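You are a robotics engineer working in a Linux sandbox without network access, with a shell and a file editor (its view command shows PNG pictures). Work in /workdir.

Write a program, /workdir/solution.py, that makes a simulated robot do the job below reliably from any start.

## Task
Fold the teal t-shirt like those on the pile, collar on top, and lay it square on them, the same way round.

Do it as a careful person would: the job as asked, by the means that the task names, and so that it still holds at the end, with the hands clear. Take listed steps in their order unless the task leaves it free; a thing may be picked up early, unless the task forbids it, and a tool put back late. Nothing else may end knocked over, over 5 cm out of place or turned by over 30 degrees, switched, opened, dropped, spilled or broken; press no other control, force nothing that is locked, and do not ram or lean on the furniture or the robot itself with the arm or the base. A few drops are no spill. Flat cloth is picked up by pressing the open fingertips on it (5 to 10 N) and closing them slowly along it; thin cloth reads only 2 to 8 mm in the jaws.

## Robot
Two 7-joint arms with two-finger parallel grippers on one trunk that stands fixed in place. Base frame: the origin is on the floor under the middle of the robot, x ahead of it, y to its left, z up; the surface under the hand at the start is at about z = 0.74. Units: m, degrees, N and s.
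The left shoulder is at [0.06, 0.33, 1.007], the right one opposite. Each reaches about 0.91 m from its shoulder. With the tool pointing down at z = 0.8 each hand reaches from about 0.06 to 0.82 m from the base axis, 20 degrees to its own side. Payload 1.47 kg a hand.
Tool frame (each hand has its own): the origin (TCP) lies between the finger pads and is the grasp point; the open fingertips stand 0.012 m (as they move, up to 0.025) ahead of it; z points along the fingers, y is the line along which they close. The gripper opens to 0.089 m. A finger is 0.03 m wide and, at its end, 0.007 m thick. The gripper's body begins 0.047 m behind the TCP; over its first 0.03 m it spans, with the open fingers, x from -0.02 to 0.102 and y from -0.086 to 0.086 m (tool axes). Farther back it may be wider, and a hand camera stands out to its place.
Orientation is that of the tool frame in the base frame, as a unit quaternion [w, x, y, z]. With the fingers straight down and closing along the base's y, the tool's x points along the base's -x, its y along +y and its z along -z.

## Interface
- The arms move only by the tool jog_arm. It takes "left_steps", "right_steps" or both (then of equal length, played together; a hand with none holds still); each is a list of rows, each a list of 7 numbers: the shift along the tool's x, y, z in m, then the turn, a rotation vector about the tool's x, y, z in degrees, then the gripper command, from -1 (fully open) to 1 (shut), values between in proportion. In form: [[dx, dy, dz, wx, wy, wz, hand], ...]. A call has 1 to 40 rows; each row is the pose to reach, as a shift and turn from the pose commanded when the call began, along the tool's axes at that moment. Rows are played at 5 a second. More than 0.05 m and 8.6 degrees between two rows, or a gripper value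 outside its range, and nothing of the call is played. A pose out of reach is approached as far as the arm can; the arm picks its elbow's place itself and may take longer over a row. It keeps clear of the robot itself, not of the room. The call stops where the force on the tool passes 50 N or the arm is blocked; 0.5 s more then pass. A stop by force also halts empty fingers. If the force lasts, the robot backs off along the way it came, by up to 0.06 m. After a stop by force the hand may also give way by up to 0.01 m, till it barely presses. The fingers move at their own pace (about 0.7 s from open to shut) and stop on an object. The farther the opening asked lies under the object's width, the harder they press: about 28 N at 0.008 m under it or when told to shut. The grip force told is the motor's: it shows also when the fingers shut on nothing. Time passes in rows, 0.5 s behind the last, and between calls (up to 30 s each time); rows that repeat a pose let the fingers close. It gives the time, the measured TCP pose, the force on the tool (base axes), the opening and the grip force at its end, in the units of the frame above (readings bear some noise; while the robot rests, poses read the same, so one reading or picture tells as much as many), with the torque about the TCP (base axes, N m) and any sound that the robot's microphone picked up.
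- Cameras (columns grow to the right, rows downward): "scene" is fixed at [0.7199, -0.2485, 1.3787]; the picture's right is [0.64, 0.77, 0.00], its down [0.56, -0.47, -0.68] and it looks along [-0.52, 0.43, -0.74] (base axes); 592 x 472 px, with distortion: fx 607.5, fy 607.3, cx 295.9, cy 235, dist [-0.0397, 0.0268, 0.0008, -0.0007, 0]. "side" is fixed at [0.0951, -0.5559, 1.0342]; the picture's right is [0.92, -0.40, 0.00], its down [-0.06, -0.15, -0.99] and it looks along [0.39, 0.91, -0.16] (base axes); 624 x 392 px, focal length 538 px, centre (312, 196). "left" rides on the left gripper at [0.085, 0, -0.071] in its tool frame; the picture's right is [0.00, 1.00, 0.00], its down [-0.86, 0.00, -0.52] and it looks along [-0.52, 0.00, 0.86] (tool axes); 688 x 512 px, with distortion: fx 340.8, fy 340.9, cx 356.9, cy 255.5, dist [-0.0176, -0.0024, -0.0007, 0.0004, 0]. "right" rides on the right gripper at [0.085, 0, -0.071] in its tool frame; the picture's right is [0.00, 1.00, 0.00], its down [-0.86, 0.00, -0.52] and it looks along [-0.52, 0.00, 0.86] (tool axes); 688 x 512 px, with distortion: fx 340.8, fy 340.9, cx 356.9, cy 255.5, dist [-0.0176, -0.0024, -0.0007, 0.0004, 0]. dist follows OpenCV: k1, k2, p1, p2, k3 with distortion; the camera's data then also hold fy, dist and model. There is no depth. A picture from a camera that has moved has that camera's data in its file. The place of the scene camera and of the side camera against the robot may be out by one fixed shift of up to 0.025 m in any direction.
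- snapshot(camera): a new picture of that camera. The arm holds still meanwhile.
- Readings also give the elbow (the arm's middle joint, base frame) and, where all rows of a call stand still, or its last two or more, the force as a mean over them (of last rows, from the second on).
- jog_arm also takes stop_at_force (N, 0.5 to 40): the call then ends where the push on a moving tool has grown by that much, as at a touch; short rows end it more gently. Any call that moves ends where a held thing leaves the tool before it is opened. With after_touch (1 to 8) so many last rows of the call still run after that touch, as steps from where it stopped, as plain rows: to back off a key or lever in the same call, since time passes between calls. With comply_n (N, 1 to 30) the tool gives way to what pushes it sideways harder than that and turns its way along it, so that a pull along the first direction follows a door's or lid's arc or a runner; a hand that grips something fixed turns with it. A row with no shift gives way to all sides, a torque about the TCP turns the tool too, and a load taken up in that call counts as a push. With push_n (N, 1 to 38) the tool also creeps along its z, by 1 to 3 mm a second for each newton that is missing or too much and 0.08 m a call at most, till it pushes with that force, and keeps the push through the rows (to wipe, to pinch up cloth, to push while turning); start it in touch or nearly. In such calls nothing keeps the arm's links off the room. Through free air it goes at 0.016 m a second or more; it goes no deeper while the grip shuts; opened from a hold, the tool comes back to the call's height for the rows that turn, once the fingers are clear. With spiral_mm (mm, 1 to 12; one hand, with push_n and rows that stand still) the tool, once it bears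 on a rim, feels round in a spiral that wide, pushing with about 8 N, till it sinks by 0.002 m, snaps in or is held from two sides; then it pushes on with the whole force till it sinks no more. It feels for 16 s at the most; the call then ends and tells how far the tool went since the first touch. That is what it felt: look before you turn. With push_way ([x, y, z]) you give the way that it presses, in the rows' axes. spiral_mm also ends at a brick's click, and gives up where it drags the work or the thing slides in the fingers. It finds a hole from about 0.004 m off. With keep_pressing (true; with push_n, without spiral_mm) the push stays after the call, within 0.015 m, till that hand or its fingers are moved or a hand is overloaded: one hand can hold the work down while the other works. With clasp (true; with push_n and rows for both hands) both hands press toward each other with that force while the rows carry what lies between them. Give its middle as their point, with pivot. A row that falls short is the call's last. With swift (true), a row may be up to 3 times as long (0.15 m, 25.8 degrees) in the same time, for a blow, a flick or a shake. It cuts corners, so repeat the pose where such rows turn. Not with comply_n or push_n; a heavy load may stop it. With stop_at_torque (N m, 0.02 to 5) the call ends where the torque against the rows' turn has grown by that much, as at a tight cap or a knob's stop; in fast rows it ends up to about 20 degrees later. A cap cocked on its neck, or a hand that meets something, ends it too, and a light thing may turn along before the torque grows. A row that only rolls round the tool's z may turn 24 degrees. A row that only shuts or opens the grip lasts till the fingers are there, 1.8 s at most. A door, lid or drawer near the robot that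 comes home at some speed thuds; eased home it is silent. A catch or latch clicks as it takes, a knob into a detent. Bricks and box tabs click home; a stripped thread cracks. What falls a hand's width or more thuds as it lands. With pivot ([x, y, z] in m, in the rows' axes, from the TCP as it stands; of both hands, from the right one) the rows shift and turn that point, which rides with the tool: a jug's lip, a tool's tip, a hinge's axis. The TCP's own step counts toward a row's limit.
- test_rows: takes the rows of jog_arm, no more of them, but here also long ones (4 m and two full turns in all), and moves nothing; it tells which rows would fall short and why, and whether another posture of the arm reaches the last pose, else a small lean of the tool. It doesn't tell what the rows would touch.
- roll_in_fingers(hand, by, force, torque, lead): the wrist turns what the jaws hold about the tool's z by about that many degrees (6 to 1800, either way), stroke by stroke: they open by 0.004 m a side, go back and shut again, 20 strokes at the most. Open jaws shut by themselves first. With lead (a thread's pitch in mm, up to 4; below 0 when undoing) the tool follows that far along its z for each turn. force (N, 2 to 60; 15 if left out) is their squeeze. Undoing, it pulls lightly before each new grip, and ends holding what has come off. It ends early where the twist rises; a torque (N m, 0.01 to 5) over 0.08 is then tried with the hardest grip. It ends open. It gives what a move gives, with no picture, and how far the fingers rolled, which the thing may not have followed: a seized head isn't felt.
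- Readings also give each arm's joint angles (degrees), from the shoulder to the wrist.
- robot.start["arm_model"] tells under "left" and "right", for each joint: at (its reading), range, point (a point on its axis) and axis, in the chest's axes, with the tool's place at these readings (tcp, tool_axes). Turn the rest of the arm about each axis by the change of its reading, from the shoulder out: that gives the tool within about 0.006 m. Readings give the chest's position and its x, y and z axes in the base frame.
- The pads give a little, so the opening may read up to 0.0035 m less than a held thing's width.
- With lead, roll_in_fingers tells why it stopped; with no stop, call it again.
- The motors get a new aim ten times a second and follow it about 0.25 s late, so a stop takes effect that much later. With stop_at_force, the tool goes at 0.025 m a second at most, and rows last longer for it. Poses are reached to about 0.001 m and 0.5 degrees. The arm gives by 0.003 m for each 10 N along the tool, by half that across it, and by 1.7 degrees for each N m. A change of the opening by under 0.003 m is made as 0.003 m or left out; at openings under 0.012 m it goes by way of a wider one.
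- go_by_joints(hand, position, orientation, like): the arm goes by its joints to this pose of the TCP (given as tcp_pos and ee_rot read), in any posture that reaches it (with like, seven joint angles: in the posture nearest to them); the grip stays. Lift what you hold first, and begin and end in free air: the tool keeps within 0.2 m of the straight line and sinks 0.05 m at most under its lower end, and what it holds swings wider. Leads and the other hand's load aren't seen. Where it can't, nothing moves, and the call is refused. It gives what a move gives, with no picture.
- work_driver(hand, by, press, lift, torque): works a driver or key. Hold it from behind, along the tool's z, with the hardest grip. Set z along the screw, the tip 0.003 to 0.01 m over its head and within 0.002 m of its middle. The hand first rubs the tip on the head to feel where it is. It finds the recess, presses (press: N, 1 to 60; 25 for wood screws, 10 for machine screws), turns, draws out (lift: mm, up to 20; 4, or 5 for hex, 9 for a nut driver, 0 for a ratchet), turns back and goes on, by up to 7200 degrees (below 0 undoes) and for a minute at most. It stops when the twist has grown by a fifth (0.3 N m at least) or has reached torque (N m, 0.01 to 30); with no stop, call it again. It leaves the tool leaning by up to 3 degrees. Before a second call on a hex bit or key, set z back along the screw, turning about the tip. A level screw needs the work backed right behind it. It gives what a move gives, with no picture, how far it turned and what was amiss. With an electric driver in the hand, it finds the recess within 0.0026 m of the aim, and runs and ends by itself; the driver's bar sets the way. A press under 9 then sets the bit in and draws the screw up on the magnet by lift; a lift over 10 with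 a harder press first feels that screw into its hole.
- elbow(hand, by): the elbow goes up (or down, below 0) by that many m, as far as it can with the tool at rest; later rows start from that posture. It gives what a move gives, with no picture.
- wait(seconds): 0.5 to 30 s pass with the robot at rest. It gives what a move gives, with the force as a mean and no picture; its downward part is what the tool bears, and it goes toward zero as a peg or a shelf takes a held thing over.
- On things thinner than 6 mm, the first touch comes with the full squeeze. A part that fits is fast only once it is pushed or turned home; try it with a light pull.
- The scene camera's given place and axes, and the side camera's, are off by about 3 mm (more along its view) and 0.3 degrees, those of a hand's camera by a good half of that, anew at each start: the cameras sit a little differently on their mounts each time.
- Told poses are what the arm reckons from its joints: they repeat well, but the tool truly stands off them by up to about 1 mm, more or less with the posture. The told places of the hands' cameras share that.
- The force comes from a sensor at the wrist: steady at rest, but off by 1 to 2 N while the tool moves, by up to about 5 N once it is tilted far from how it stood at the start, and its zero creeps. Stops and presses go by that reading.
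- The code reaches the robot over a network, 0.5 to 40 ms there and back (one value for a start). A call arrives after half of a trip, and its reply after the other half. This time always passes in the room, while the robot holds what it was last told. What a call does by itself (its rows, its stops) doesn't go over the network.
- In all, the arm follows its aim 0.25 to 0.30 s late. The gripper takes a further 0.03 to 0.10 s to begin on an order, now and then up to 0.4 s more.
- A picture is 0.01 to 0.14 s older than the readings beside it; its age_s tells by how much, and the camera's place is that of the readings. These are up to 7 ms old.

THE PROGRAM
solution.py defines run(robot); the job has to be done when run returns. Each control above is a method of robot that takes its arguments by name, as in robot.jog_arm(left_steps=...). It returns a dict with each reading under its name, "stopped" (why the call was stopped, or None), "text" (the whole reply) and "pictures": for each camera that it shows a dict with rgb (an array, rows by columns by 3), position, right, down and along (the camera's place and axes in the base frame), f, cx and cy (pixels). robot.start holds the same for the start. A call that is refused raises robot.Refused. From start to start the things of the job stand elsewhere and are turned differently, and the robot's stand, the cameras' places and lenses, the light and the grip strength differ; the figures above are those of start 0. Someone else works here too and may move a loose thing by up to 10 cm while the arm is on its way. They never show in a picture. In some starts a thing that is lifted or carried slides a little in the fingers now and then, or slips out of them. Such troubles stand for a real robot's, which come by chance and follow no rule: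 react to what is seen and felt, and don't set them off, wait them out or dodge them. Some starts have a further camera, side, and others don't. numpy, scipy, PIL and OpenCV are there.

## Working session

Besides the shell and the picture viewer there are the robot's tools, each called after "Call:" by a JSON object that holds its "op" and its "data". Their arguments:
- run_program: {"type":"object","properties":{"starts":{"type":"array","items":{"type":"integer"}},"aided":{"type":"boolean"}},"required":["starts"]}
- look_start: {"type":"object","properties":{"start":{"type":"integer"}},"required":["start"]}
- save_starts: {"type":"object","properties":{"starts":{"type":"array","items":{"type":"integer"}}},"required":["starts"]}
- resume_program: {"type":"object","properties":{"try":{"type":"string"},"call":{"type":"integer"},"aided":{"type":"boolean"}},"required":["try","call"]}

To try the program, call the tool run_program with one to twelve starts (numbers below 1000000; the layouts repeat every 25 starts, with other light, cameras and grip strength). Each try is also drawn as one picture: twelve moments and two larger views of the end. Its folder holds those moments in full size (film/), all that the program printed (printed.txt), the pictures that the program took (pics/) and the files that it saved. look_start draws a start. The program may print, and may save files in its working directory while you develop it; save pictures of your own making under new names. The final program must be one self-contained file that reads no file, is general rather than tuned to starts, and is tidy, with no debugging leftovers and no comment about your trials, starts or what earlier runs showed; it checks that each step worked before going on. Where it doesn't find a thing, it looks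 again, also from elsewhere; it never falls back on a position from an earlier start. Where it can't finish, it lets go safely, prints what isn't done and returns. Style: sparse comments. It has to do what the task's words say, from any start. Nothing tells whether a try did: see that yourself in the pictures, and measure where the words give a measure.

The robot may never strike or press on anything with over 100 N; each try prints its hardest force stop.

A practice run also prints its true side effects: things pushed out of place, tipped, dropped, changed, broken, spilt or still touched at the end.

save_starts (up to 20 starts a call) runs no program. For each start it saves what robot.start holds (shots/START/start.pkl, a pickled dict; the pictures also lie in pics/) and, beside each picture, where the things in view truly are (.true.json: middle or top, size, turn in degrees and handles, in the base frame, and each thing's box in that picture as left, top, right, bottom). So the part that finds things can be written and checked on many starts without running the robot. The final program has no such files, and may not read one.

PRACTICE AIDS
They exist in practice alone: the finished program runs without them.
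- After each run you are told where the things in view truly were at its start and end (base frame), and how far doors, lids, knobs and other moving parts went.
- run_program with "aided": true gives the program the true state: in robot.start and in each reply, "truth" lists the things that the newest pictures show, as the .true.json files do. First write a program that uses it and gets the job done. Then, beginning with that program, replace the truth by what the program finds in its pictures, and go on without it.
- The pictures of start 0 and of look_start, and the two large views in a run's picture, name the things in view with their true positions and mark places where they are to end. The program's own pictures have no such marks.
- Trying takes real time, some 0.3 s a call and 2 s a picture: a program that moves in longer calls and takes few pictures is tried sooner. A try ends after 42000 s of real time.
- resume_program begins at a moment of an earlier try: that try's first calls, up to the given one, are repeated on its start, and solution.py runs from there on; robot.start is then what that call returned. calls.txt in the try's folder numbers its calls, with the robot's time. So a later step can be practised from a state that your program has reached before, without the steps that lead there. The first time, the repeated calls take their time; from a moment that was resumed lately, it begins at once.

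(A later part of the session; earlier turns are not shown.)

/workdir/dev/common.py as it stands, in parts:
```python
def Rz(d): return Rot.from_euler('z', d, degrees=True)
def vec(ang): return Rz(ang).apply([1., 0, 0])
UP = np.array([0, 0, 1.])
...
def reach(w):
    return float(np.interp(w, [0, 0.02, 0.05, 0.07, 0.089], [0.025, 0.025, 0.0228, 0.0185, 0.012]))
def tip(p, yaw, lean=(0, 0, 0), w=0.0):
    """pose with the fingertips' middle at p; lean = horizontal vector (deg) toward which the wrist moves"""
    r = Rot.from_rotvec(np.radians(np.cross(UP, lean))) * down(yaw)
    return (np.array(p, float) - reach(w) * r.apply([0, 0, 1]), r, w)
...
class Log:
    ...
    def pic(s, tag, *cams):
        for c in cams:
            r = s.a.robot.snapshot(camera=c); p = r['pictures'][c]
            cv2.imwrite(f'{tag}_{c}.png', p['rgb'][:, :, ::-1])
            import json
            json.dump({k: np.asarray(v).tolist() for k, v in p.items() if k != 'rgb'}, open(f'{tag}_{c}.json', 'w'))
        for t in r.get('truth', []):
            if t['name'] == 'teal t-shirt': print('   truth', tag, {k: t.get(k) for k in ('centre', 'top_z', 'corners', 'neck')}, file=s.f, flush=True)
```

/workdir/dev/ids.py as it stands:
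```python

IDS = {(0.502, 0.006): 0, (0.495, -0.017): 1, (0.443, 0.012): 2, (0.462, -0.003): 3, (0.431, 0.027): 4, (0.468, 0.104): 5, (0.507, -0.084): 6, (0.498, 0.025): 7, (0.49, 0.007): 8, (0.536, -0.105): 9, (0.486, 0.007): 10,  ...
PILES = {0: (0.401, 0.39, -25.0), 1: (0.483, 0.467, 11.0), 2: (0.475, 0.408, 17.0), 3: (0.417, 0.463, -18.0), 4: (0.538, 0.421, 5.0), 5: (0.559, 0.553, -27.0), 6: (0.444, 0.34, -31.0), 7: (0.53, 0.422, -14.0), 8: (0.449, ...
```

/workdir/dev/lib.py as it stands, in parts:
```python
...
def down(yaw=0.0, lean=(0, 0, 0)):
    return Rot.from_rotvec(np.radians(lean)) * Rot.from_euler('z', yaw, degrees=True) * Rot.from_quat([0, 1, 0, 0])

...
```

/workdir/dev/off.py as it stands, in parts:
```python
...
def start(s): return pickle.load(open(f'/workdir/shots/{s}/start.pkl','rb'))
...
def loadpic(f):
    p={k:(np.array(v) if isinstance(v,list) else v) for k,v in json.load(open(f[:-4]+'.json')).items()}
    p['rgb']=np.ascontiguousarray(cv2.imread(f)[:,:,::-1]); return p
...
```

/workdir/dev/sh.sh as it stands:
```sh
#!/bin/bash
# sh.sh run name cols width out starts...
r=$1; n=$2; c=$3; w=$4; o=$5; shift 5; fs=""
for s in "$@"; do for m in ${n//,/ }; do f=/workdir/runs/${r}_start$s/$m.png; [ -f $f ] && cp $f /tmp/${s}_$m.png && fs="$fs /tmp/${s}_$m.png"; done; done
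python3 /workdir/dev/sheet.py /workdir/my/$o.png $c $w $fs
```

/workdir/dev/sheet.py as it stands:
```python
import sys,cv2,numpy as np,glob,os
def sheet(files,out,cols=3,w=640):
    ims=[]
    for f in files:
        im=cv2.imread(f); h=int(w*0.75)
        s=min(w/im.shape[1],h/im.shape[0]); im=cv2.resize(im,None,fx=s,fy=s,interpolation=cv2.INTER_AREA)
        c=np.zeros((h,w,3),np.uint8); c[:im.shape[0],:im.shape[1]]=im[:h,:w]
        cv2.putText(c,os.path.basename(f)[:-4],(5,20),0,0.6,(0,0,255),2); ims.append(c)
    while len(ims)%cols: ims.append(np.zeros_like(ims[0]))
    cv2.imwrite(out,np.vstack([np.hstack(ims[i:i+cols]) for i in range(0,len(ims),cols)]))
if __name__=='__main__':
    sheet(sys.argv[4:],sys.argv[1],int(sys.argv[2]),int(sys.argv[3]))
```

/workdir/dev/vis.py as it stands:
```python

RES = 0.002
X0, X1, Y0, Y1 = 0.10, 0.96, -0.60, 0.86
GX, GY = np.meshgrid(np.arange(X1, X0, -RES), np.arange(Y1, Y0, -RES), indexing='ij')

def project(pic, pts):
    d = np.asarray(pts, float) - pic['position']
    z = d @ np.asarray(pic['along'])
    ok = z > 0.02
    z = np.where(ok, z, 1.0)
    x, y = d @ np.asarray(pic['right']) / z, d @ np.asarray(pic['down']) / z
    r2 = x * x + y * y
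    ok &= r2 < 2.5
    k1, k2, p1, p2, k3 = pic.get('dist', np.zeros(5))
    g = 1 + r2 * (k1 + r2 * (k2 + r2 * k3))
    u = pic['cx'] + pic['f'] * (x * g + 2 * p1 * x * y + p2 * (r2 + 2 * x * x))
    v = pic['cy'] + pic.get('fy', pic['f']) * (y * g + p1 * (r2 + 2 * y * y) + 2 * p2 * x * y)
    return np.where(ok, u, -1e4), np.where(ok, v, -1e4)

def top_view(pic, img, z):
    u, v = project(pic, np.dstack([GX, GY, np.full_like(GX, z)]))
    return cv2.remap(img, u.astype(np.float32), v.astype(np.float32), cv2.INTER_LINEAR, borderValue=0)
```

```bash
cd /workdir; dev/sh.sh 010 k_left 4 480 a1 0 1 2 3 7 8 16 18 20 24; cat runs/010_start0/calls.txt | cut -c1-160; cat shots/0/pics/*left.true.json | head -c 3000
```

```text
1 5.8 s jog_arm
2 7.0 s jog_arm
3 15.2 s jog_arm
4 22.4 s jog_arm
5 27.1 s jog_arm
6 29.6 s jog_arm
7 31.6 s jog_arm
8 39.3 s jog_arm
9 45.9 s jog_arm
10 47.3 s jog_arm
11 49.5 s jog_arm
12 51.6 s jog_arm
13 52.8 s jog_arm
14 52.8 s snapshot
15 52.8 s snapshot
16 62.0 s jog_arm
17 62.0 s snapshot
18 62.1 s snapshot
19 64.7 s jog_arm
20 64.7 s snapshot
21 68.1 s jog_arm
22 68.1 s test_rows
23 70.9 s jog_arm
24 70.9 s snapshot
25 71.0 s snapshot
26 74.2 s jog_arm
27 74.2 s snapshot
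28 76.2 s jog_arm
29 76.2 s snapshot
30 78.0 s jog_arm
31 82.4 s jog_arm
32 82.4 s snapshot
33 82.5 s snapshot
{"time_s": 0.0, "things": [{"name": "teal t-shirt", "centre": [0.502, 0.006, 0.742], "corners": [[0.267, -0.156, 0.742], [0.611, -0.249, 0.743], [0.622, 0.255, 0.743], [0.274, 0.177, 0.742]], "top_z": 0.749, "own_corners": [[0.274, 0.177, 0.742], [0.267, -0.156, 0.742], [0.611, -0.249, 0.743], [0.622, 0.255, 0.743]], "lies_open": 1.0, "neck": [0.705, 0.001, 0.742], "box": [17, -18, 428, 326]}, {"name": "folded teal t-shirt", "centre": [0.401, 0.39, 0.771], "size": [0.189, 0.229, 0.021], "yaw": -115.0, "tilt": 0, "foot_top_z": [0.761, 0.782], "box": [452, -18, 721, 217]}, {"name": "folded teal t-shirt", "centre": [0.4, 0.399, 0.75], "size": [0.189, 0.229, 0.021], "yaw": -117.0, "tilt": 0, "foot_top_z": [0.738, 0.762], "box": [454, 13, 547, 141]}, {"name": "steriliser tin", "centre": [0.413, -0.405, 0.765], "size": [0.2, 0.245, 0.05], "yaw": -90.0, "tilt": 0, "foot_top_z": [0.74, 0.79]}]}
```

View /workdir/my/a1.png

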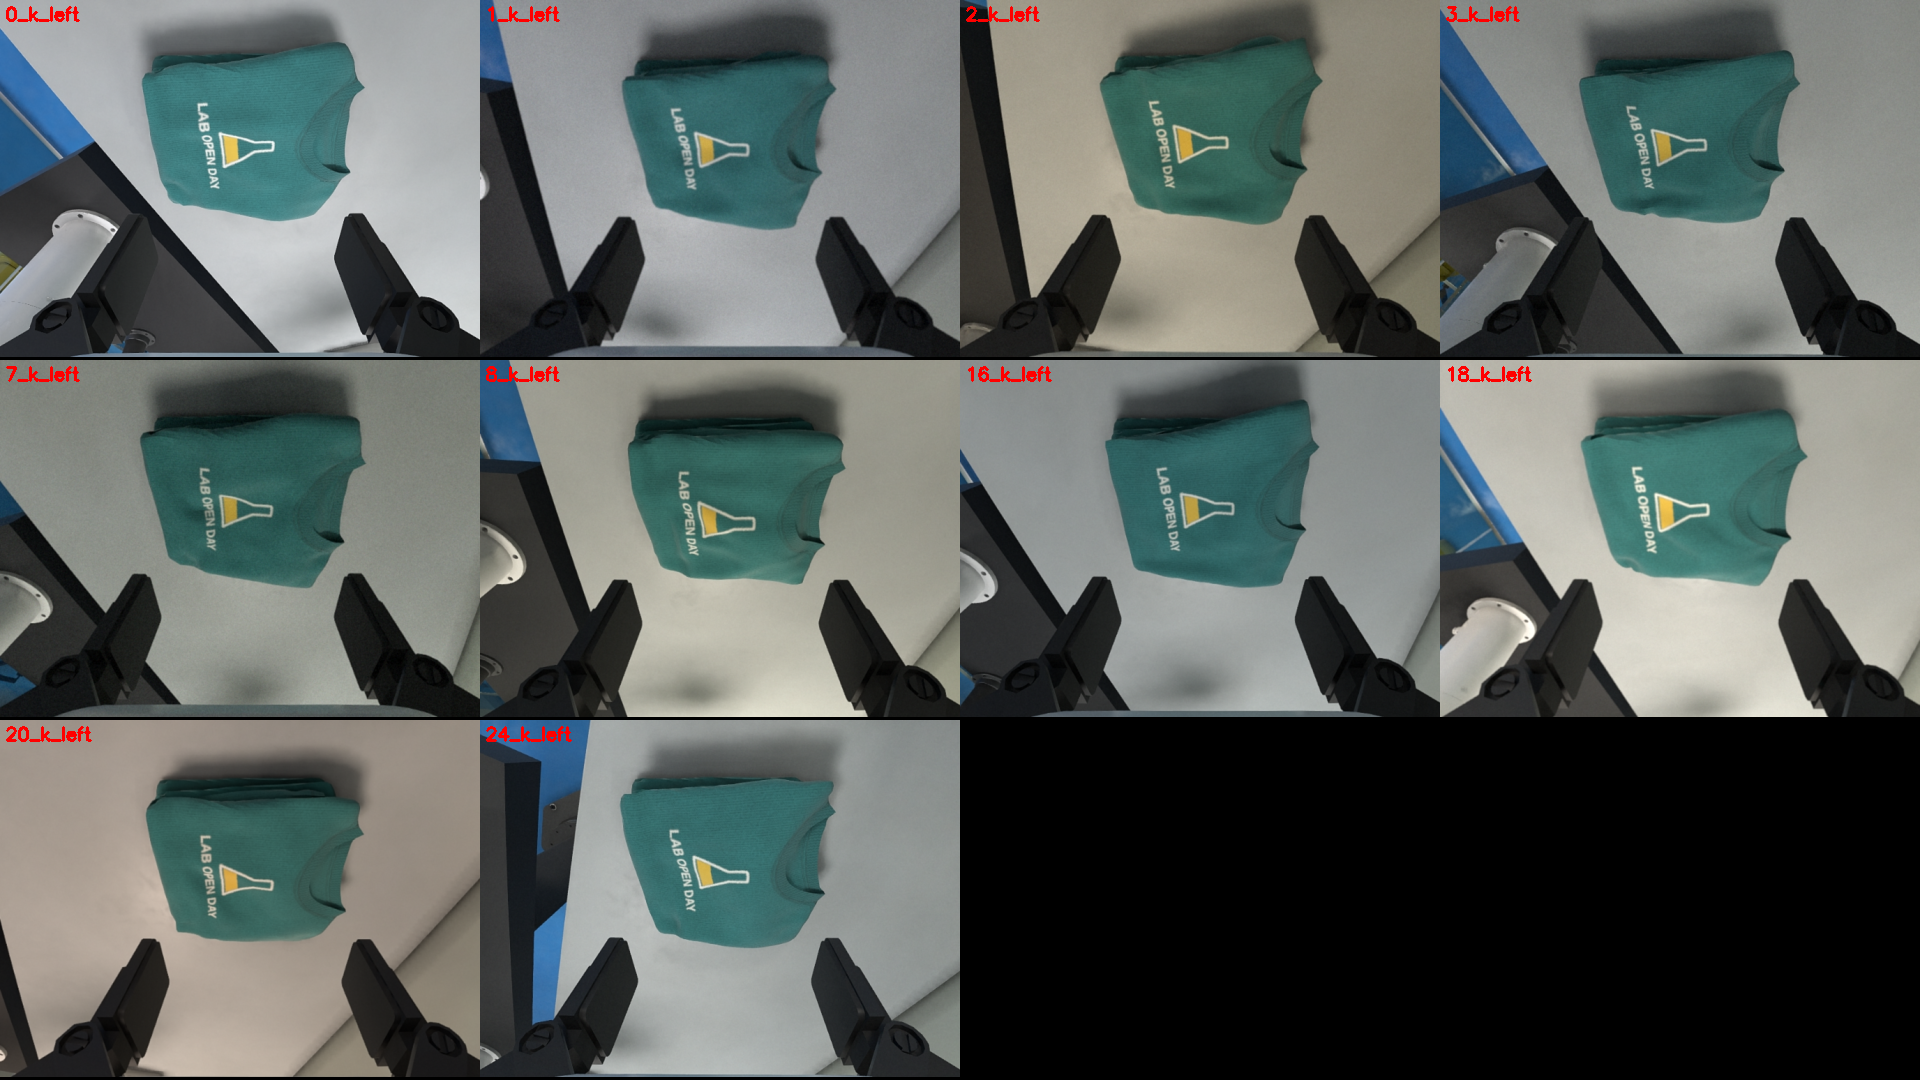

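View /workdir/runs/010_start0/film.png

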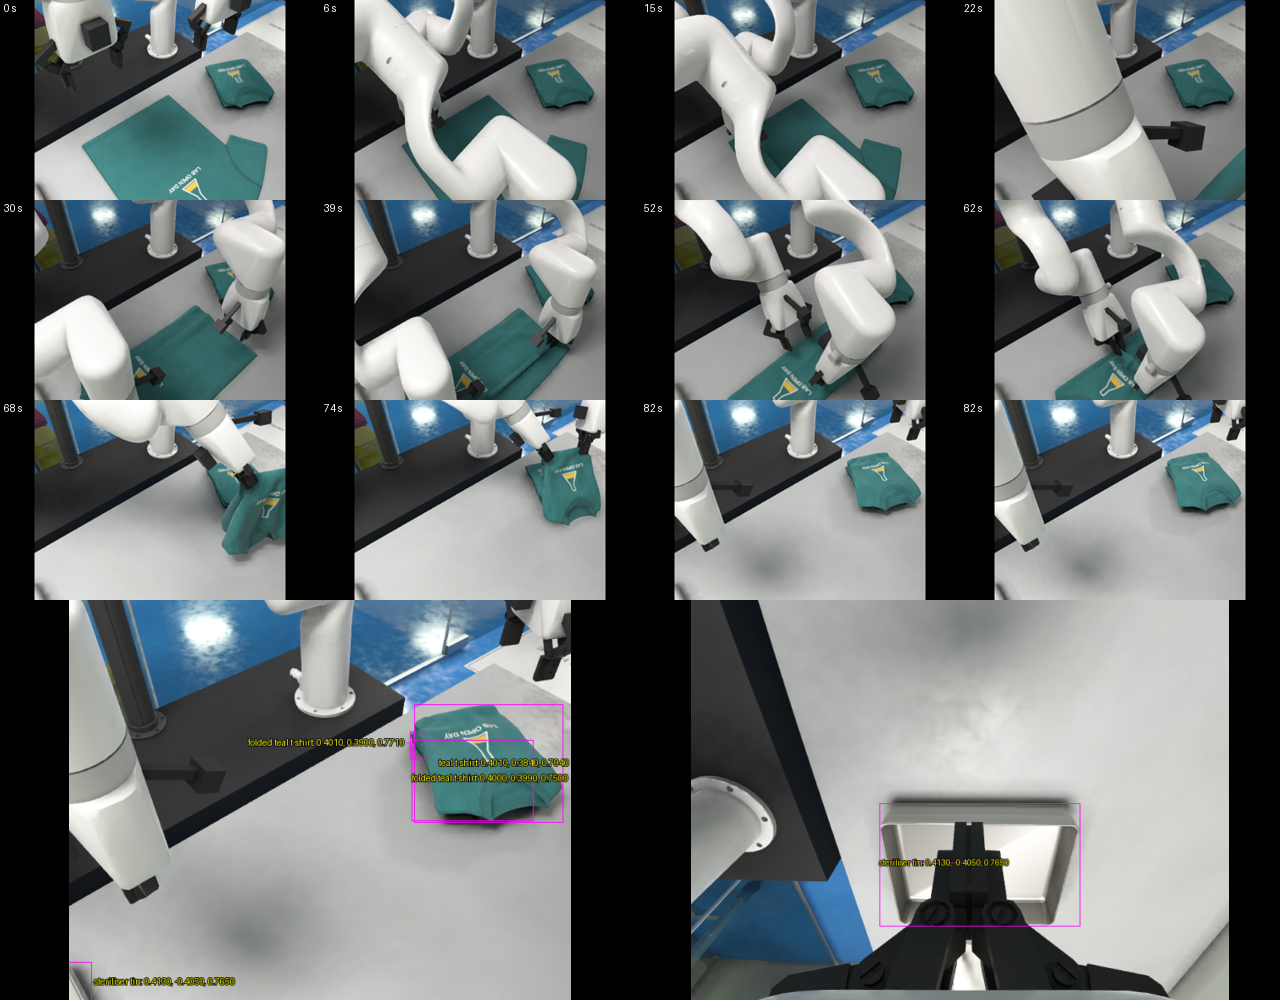

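```bash
cd /workdir; cat > /tmp/m.py <<'E'
exec(open('/workdir/dev/off.py').read()); exec(open('/workdir/dev/common.py').read()); exec(open('/workdir/dev/ids.py').read())
import ast,re
def rectp(p,c,ang,z,half=0.17,scale=1400):
    u,v=vec(ang),vec(ang+90)
    a,b=np.meshgrid(np.arange(half,-half,-1/scale),np.arange(half,-half,-1/scale),indexing='ij')
    P=np.array([c[0],c[1],z])+a[...,None]*u+b[...,None]*v
    U,V=project(p,P)
    im=cv2.remap(p['rgb'],U.astype(np.float32),V.astype(np.float32),cv2.INTER_CUBIC)[:,:,::-1].copy()
    def px(uu,vv): return (int((half-vv)*scale),int((half-uu)*scale))
    for m,col in ((0,(0,0,255)),(0.015,(0,255,255))):
        cv2.rectangle(im,px(0.1145+m,0.0945+m),px(-0.1145-m,-0.0945-m),col,1)
    return im,px
ims=[]
for s in [0,1,2,3,7,8,16,18,20,24]:
    L=[l for l in open(f'/workdir/runs/010_start{s}/log.txt') if 'truth k' in l][0]
    t=ast.literal_eval(L[L.index('{'):]); px_,py,pa=PILES[s]
    R=Rz(-pa)
    cs=R.apply(np.array(t['corners']+[t['neck'],t['centre']])-[px_,py,0])
    print(s,np.round(cs*[1000,1000,1000]-[0,0,782]).astype(int).tolist(),t['top_z'])
    im,px=rectp(loadpic(f'/workdir/runs/010_start{s}/k_left.png'),(px_,py),pa,0.795)
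    for c in cs: cv2.circle(im,px(c[0],c[1]),3,(255,0,0),-1)
    cv2.putText(im,str(s),(5,20),0,0.7,(0,0,255),2)
    ims.append(im[:476,:476])
p=start(0)['pictures']['left']
im,_=rectp(p,PILES[0][:2],PILES[0][2],0.782); ims.append(im[:476,:476])
im,_=rectp(start(0)['pictures']['scene'],PILES[0][:2],PILES[0][2],0.782); ims.append(im[:476,:476])
cv2.imwrite('/workdir/my/a2.png',np.vstack([np.hstack(ims[i:i+4]) for i in range(0,12,4)]))
E
python3 /tmp/m.py
```

```text
0 [[97, -119, -4], [99, 105, -2], [-103, 77, 15], [-96, -82, 16], [120, 8, -3], [3, -5, 12]] 0.813
1 [[-103, -79, 17], [91, -126, 10], [93, 97, 10], [-107, 78, 20], [104, 11, 1], [-3, -7, 13]] 0.817
2 [[-95, -86, 14], [93, -110, 13], [90, 110, 10], [-99, 82, 12], [107, 16, 1], [0, -1, 12]] 0.817
3 [[94, -107, 8], [94, 103, 14], [-105, 80, 21], [-95, -89, 13], [105, 18, 1], [-2, -4, 13]] 0.816
7 [[88, -137, 2], [109, 90, 15], [-107, 77, 21], [-102, -69, 12], [116, -3, -1], [3, -7, 13]] 0.82
8 [[-92, -88, 8], [97, -114, 9], [108, 80, 11], [-101, 76, 14], [112, -6, 1], [0, -6, 17]] 0.826
16 [[100, -123, 5], [95, 109, 10], [-103, 77, 23], [-98, -85, 19], [113, 12, -3], [5, -7, 12]] 0.814
18 [[93, -132, -5], [96, 99, 4], [-105, 75, 26], [-89, -89, 7], [117, 3, 0], [3, -12, 13]] 0.817
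20 [[-99, -87, 14], [77, -149, -30], [111, 74, 14], [-95, 79, 15], [115, -13, 0], [2, -21, 10]] 0.813
24 [[-92, -92, 17], [87, -135, -13], [101, 93, 17], [-101, 82, 20], [108, 11, 1], [-1, -12, 14]] 0.819
```

View /workdir/my/a2.png

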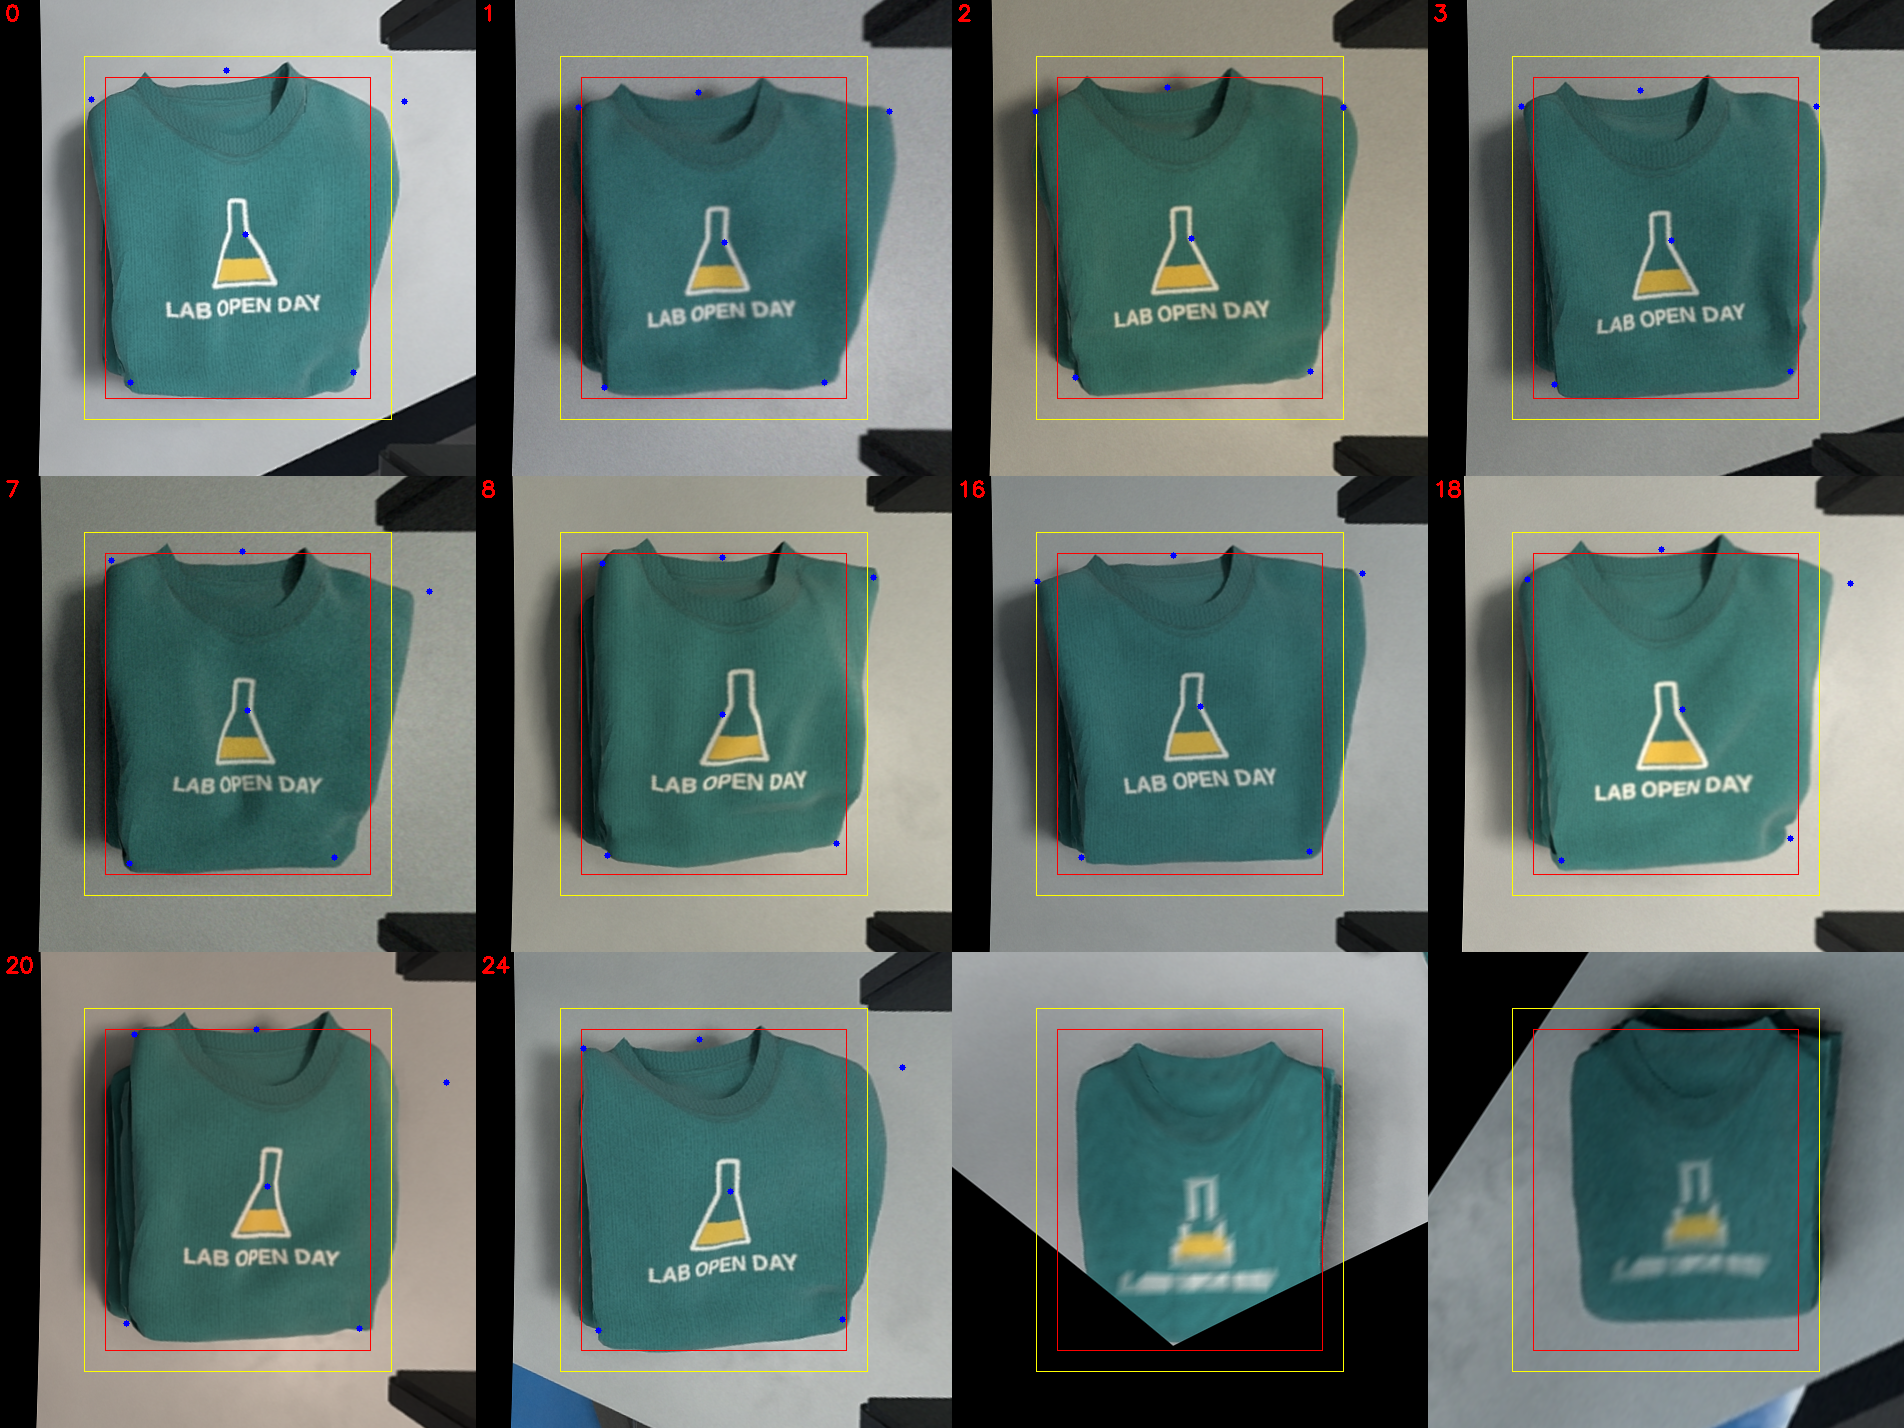

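```bash
cd /workdir; for s in 0 1 2 3 7 8 16 18 20 24; do echo -n "$s: "; grep -E '^(pinched3|hang2|over|laid)' runs/010_start$s/log.txt | sed -E 's/^([a-z0-9]+) .* o([0-9.]+) g.* o([0-9.]+) g.*/\1 \2 \3;/' | tr '\n' ' '; echo; done; dev/sh.sh 010 d_side,e_side,h_side,h_right,i_side 5 400 a1 0 8 16 2
```

```text
0: pinched3 0.0076 0.0067; hang2 0.0073 0.0064; over 0.0073 0.0059; laid 0.0073 0.0059; 
1: pinched3 0.0077 0.0077; hang2 0.0077 0.0077; over 0.0072 0.0064; laid 0.0072 0.0061; 
2: pinched3 0.0083 0.0073; hang2 0.0079 0.0069; over 0.0073 0.0063; laid 0.0076 0.0063; 
3: pinched3 0.0076 0.0073; hang2 0.0073 0.0067; over 0.0073 0.0067; laid 0.0073 0.0067; 
7: pinched3 0.0079 0.0068; hang2 0.0079 0.0065; over 0.0076 0.0040; laid 0.0076 0.0040; 
8: pinched3 0.0072 0.0064; hang2 0.0068 0.0064; over 0.0064 0.0060; laid 0.0064 0.0064; 
16: pinched3 0.0076 0.0065; hang2 0.0068 0.0059; over 0.0065 0.0040; laid 0.0065 0.0040; 
18: pinched3 0.0076 0.0069; hang2 0.0071 0.0064; over 0.0071 0.0048; laid 0.0071 0.0048; 
20: pinched3 0.0067 0.0076; hang2 0.0067 0.0073; over 0.0064 0.0045; laid 0.0064 0.0039; 
24: pinched3 0.0068 0.0075; hang2 0.0068 0.0068; over 0.0068 0.0044; laid 0.0068 0.0044; 
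```

View /workdir/my/a1.png

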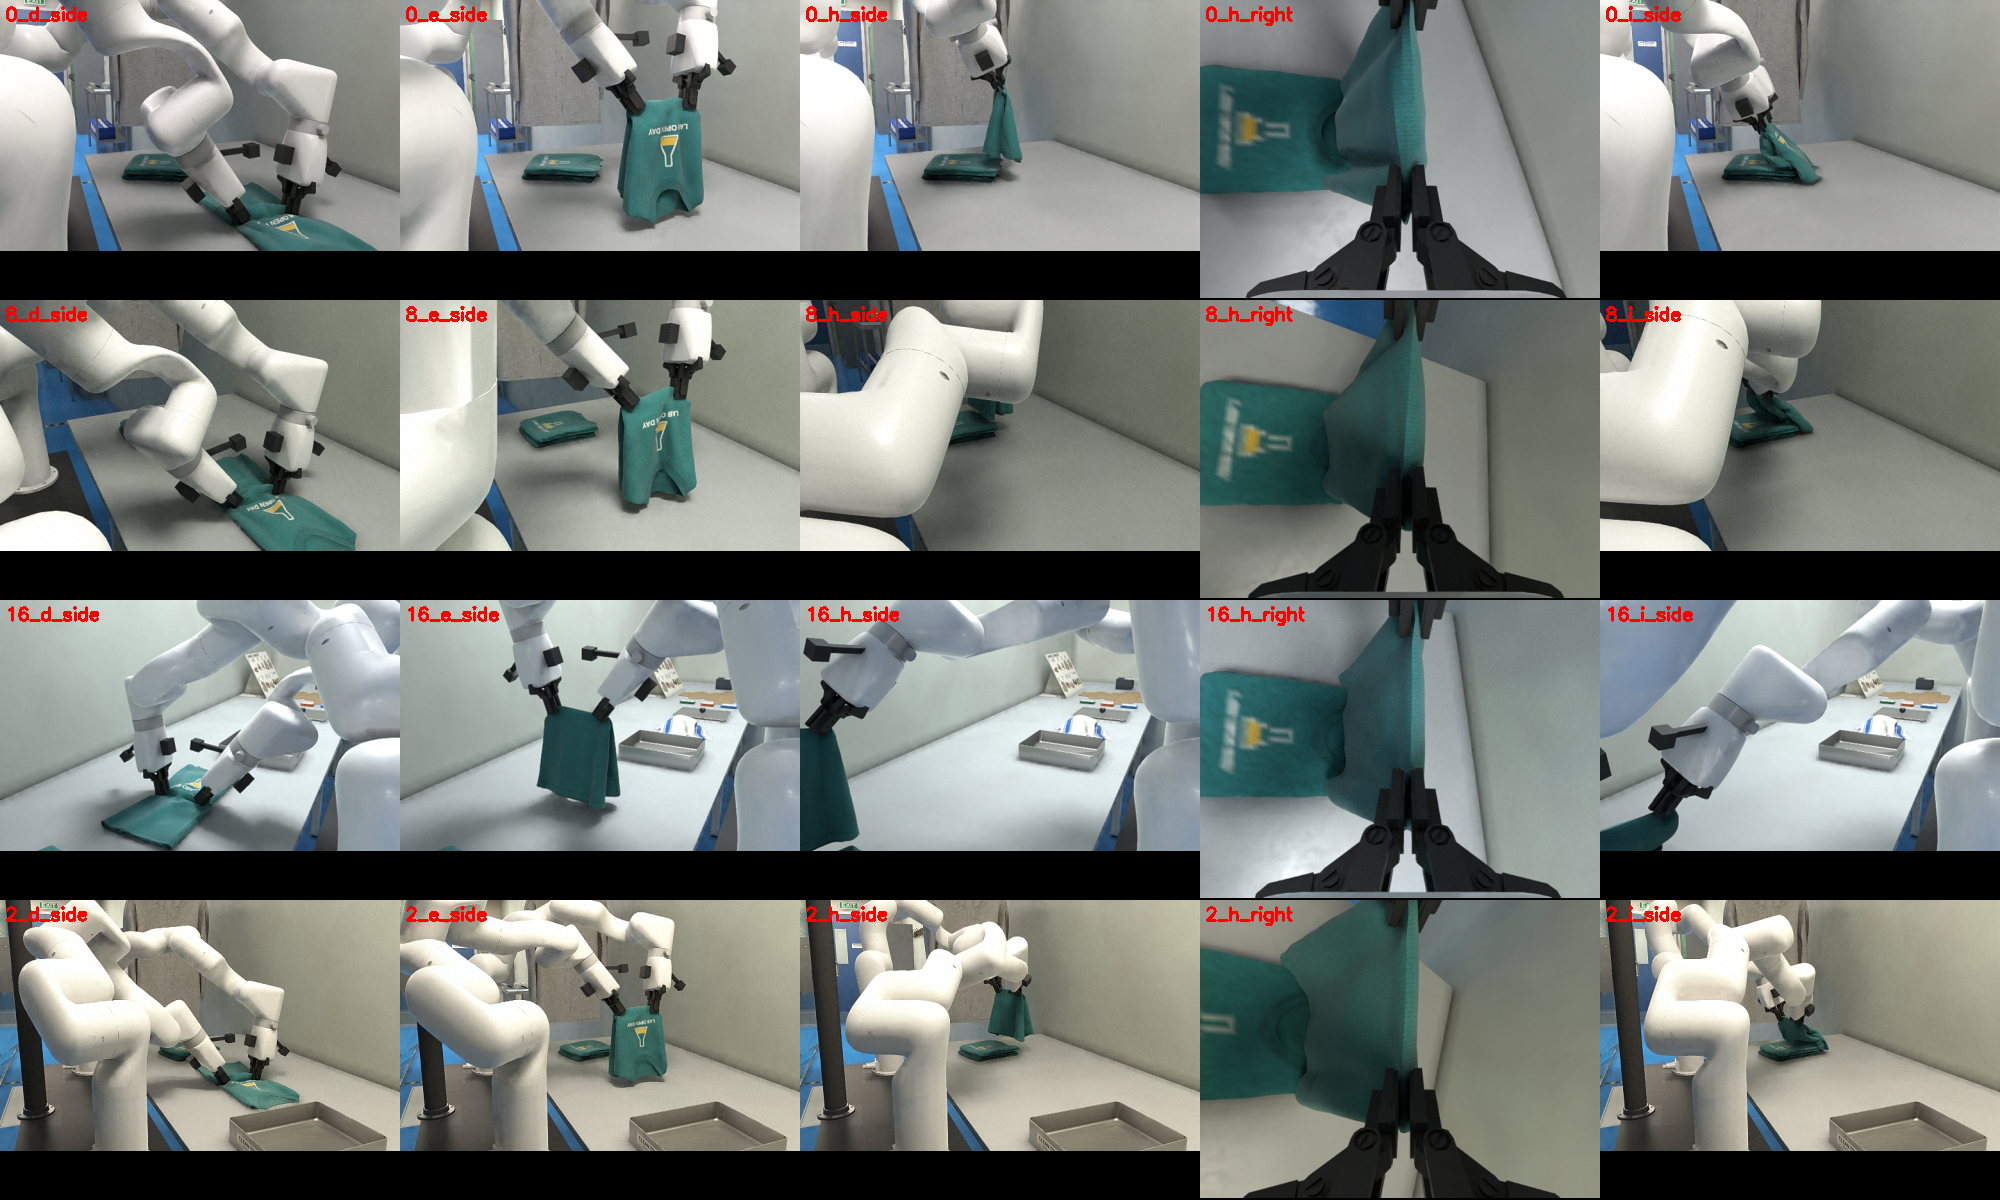

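```bash
cd /workdir; cat > dev/kin.py <<'E'
exec(open('/workdir/dev/off.py').read()); exec(open('/workdir/dev/common.py').read()); exec(open('/workdir/dev/ids.py').read())
from scipy.optimize import least_squares
M=start(0)['arm_model']; CH=np.array([0,0,1.0072])
def fk(h,q):
    m=M[h]; R=Rot.identity(); t=np.zeros(3); pts=[]
    for a,p,q0,qi in zip(m['axis'],m['point'],m['at'],q):
        p=np.array(p); pts.append(R.apply(p)+t+CH)
        r=Rot.from_rotvec(np.radians(qi-q0)*np.array(a)/np.linalg.norm(a))
        t=R.apply(p-r.apply(p))+t; R=R*r
    return R.apply(m['tcp'])+t+CH, R*Rot.from_matrix(np.array(m['tool_axes']).T), pts
def ik(h,p,r,like,fix=None):
    like=np.array(like,float); lo,hi=np.array(M[h]['range']).T
    def f(q):
        P,R,_=fk(h,q); e=[(P-p)*1000,np.degrees((R*r.inv()).as_rotvec())*3,(q-like)*0.002]
        if fix: e.append([(q[fix[0]]-fix[1])])
        return np.concatenate(e)
    s=least_squares(f,np.clip(like,lo+1,hi-1),bounds=(lo,hi)); return s.x,np.abs(s.fun[:6]).max()
def held(p, ang, yaw, lean, tilt, w=0.0):
    d, n = vec(ang), vec(ang + 90)
    r = Rot.from_rotvec(np.radians(np.cross(UP, tilt * n))) * Rot.from_rotvec(np.radians(np.cross(UP, lean * d))) * down(ang + yaw)
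    return (np.array(p, float) - reach(w) * r.apply([0, 0, 1]), r, w)
E
cat > /tmp/k.py <<'E'
exec(open('/workdir/dev/kin.py').read())
np.set_printoptions(suppress=True,linewidth=200)
print(fk('right',[106,35,-59,140,-32,-1,90])[0], fk('left',[44,46,-16,84,20,63,20])[0])
for s in range(25):
    st=start(s); print(s,st['left_tcp_pos'],st['right_tcp_pos'],st['left_ee_rot'],st['chest position'],np.round(st['chest axes'][0],3),list(st['pictures'])) if s<6 else None
print('first pinch right far')
p,r,_=tip((0.69,-0.2,0.79),0,w=0.05)
for j3 in (-40,-20,0,20,40,60,80):
    q,e=ik('right',p,r,[12-j3/2,50,j3,80,0,50,-170],(2,j3)); print(np.round(q),round(e,2),np.round(fk('right',q)[2][3],3),np.round(fk('right',q)[2][4],3))
print('mid pinch right near')
for z in (0.76,0.97):
  p,r,_=held((0.43,0,z),0,-180,-40,0,0.06)
  q=[50,17,0,136,-90,30,130]
  for j3 in (-40,-20,0,20,40,60,80):
    q,e=ik('right',p,r,[50-j3,17,j3,136,-90,30,130],(2,j3)); print(z,np.round(q),round(e,2),np.round(fk('right',q)[2][3],3),np.round(fk('right',q)[2][4],3))
E
python3 /tmp/k.py; for s in 1 2 3 4 7 8 16 18 20 21 24; do echo -n "$s: "; grep -E '^(down2|turn|low3|hang2|mid|over) ' runs/010_start$s/log.txt | sed -E 's/^([a-z0-9]+) .* g[0-9]+ (\[.*\])$/\2/' | tr -s ' ' | tr '\n' ' '; echo; done
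```

```text
[0.42432383 0.0053584  0.77385632] [ 0.54740683 -0.0024581   0.76679181]
0 [0.4337, 0.1611, 1.0716] [0.3772, -0.1067, 1.079] [0.0, 0.0, 1.0, 0.0] [-0.0, -0.0, 1.0072] [ 1. -0.  0.] ['scene', 'right', 'left', 'side']
1 [0.413, 0.209, 1.0722] [0.6005, -0.2234, 0.9876] [0.0, 0.0, 1.0, 0.0] [0.0002, -0.0, 1.007] [ 1. -0.  0.] ['scene', 'right', 'left', 'side']
2 [0.4059, 0.222, 1.061] [0.4217, -0.1906, 1.0063] [0.001, 0.001, 1.0, -0.001] [0.0001, 0.0001, 1.0072] [ 1. -0.  0.] ['scene', 'right', 'left', 'side']
3 [0.4279, 0.1756, 1.0606] [0.4411, -0.1409, 1.0263] [-0.001, 0.0, 1.0, 0.0] [0.0, 0.0001, 1.007] [ 1. -0.  0.] ['scene', 'right', 'left', 'side']
4 [0.4347, 0.1597, 1.057] [0.4265, -0.1802, 1.0488] [0.0, 0.0, 1.0, 0.0] [0.0003, -0.0, 1.0069] [ 1. -0.  0.] ['scene', 'right', 'left', 'side']
5 [0.4742, 0.4309, 1.0003] [0.4789, -0.1015, 1.0457] [0.0, 0.002, 1.0, 0.0] [-0.0001, 0.0002, 1.0071] [ 1. -0.  0.] ['scene', 'right', 'left', 'side']
first pinch right far
[  32.   47.  -27.   79.   20.   60. -175.] 9.17 [ 0.282 -0.22   1.172] [ 0.613 -0.188  1.06 ]
[  24.   45.  -17.   80.   14.   58. -175.] 1.94 [ 0.287 -0.245  1.18 ] [ 0.614 -0.203  1.06 ]
[  12.   43.   -0.   80.   -0.   56. -168.] 0.0 [ 0.294 -0.282  1.184] [ 0.616 -0.215  1.06 ]
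[  -3.   45.   20.   80.  -17.   58. -159.] 0.0 [ 0.303 -0.323  1.179] [ 0.619 -0.227  1.06 ]
[ -16.   51.   40.   79.  -34.   63. -150.] 0.0 [ 0.313 -0.365  1.16 ] [ 0.624 -0.238  1.06 ]
[ -25.   61.   60.   77.  -53.   71. -142.] 0.0 [ 0.323 -0.404  1.125] [ 0.63  -0.246  1.06 ]
[ -31.   75.   80.   76.  -73.   84. -137.] 0.0 [ 0.332 -0.431  1.072] [ 0.634 -0.252  1.06 ]
mid pinch right near
0.76 [ 87.  23. -40. 135. -86.  16. 135.] 0.0 [ 0.101 -0.18   1.261] [ 0.299 -0.054  0.999]
0.76 [ 68.  19. -20. 135. -90.  23. 135.] 0.0 [ 0.13  -0.204  1.268] [ 0.299 -0.053  1.   ]
0.76 [ 49.  18.  -0. 135. -93.  29. 135.] 0.0 [ 0.152 -0.223  1.269] [ 0.299 -0.054  1.   ]
0.76 [ 30.  19.  20. 135. -96.  35. 135.] 0.0 [ 0.175 -0.243  1.268] [ 0.299 -0.054  0.999]
0.76 [ 11.  23.  40. 135. -99.  42. 133.] 0.0 [ 0.202 -0.268  1.261] [ 0.298 -0.055  0.998]
0.76 [  -7.   33.   60.  136. -104.   54.  131.] 0.0 [ 0.247 -0.308  1.238] [ 0.296 -0.057  0.997]
0.76 [ -23.   66.   80.  138. -117.   84.  121.] 0.0 [ 0.33  -0.389  1.119] [ 0.288 -0.065  0.99 ]
0.97 [ 95. -14. -40. 135. -61.  48.  94.] 0.0 [ 0.097 -0.36   1.301] [ 0.262 -0.076  1.178]
0.97 [ 74. -12. -20. 135. -56.  44.  91.] 0.0 [ 0.074 -0.345  1.304] [ 0.259 -0.076  1.176]
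0.97 [ 52. -11.  -0. 136. -51.  41.  88.] 0.0 [ 0.057 -0.334  1.305] [ 0.256 -0.076  1.173]
0.97 [ 31. -12.  20. 136. -46.  38.  85.] 0.0 [ 0.04  -0.321  1.304] [ 0.253 -0.076  1.171]
0.97 [ 10. -15.  40. 137. -39.  34.  80.] 0.0 [ 0.017 -0.303  1.301] [ 0.248 -0.075  1.166]
0.97 [-12. -25.  60. 139. -19.  28.  66.] 0.0 [-0.027 -0.265  1.285] [ 0.234 -0.069  1.155]
0.97 [-38.  43. 109. 130. -83.  80. 103.] 5.18 [ 0.237 -0.407  1.234] [ 0.275 -0.061  1.184]
1: [ 0 36 16 100 -7 60 -71] [ 20 4 18 125 -24 55 23] [ 34 18 18 136 -96 36 136] [ 35 -3 23 127 -52 52 86] [ -1 23 47 109 -25 11 -23] [ 45 70 16 40 -52 0 -36] 
2: [ 49 45 -43 98 35 67 -98] [118 38 -88 124 25 56 -14] [123 50 -61 137 65 8 13] [ 140 57 -100 124 34 50 24] [ 86 24 -46 102 43 26 -66] [ 62 62 -27 39 50 35 -90] 
3: [ 47 44 -41 98 33 67 -97] [118 34 -87 125 19 54 -9] [122 49 -56 141 52 -3 28] [145 55 -99 130 27 40 31] [ 68 17 -23 108 40 13 -66] [ 83 47 -36 71 26 22 -33] 
4: [ 155 -48 -132 98 -33 67 -54] [ 154 -10 -114 124 -32 59 28] [ 166 -37 -113 136 -99 55 124] [149 -26 -80 121 -66 75 92] [161 -54 -93 100 -79 48 6] [ 175 -74 -89 90 -119 55 2] 
7: [ 51 48 -47 96 38 70 -100] [117 46 -90 123 33 59 -20] [128 59 -66 135 77 18 6] [ 138 59 -100 123 38 51 21] [ 90 26 -51 101 47 27 -68] [ 76 64 -52 50 38 31 -46] 
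8: [ 39 41 -30 97 25 64 -92] [ 91 8 -55 124 -15 53 16] [115 41 -68 139 -59 -2 120] [131 -8 -70 126 -60 59 90] [ 41 16 5 109 26 11 -61] [ 52 63 6 35 11 37 -58] 
16: [ 43 42 -35 98 29 65 -95] [110 13 -75 126 -8 52 10] [118 40 -62 144 4 -3 64] [148 34 -99 128 -2 39 50] [ 62 17 -18 106 28 17 -59] [ 58 53 -14 51 21 33 -50] 
18: [ 29 37 -18 99 16 62 -87] [ 61 4 -24 125 -20 54 20] [ 77 19 -25 137 -95 28 144] [ 79 -4 -18 129 -58 54 92] [ 9 18 37 113 9 6 -51] [ 71 76 -45 34 -10 12 -16] 
20: [ 52 46 -46 98 37 69 -99] [118 43 -89 124 30 58 -18] [123 48 -58 143 38 -4 41] [147 52 -99 131 22 39 34] [ 61 16 -17 108 43 14 -73] [ 43 69 18 37 47 10 -140] 
21: [ 156 -47 -132 98 -32 66 -55] [ 155 -11 -115 123 -33 59 29] [ 167 -38 -114 136 -104 57 127] [149 -25 -80 122 -68 74 93] [160 -55 -94 100 -81 44 7] [ 175 -78 -89 89 -124 48 -3] 
24: [ 51 48 -46 96 38 70 -99] [117 44 -89 123 31 58 -18] [122 48 -56 142 51 -4 29] [145 55 -99 129 26 40 32] [ 64 16 -20 108 44 15 -74] [ 54 72 12 32 45 10 -132] 
```

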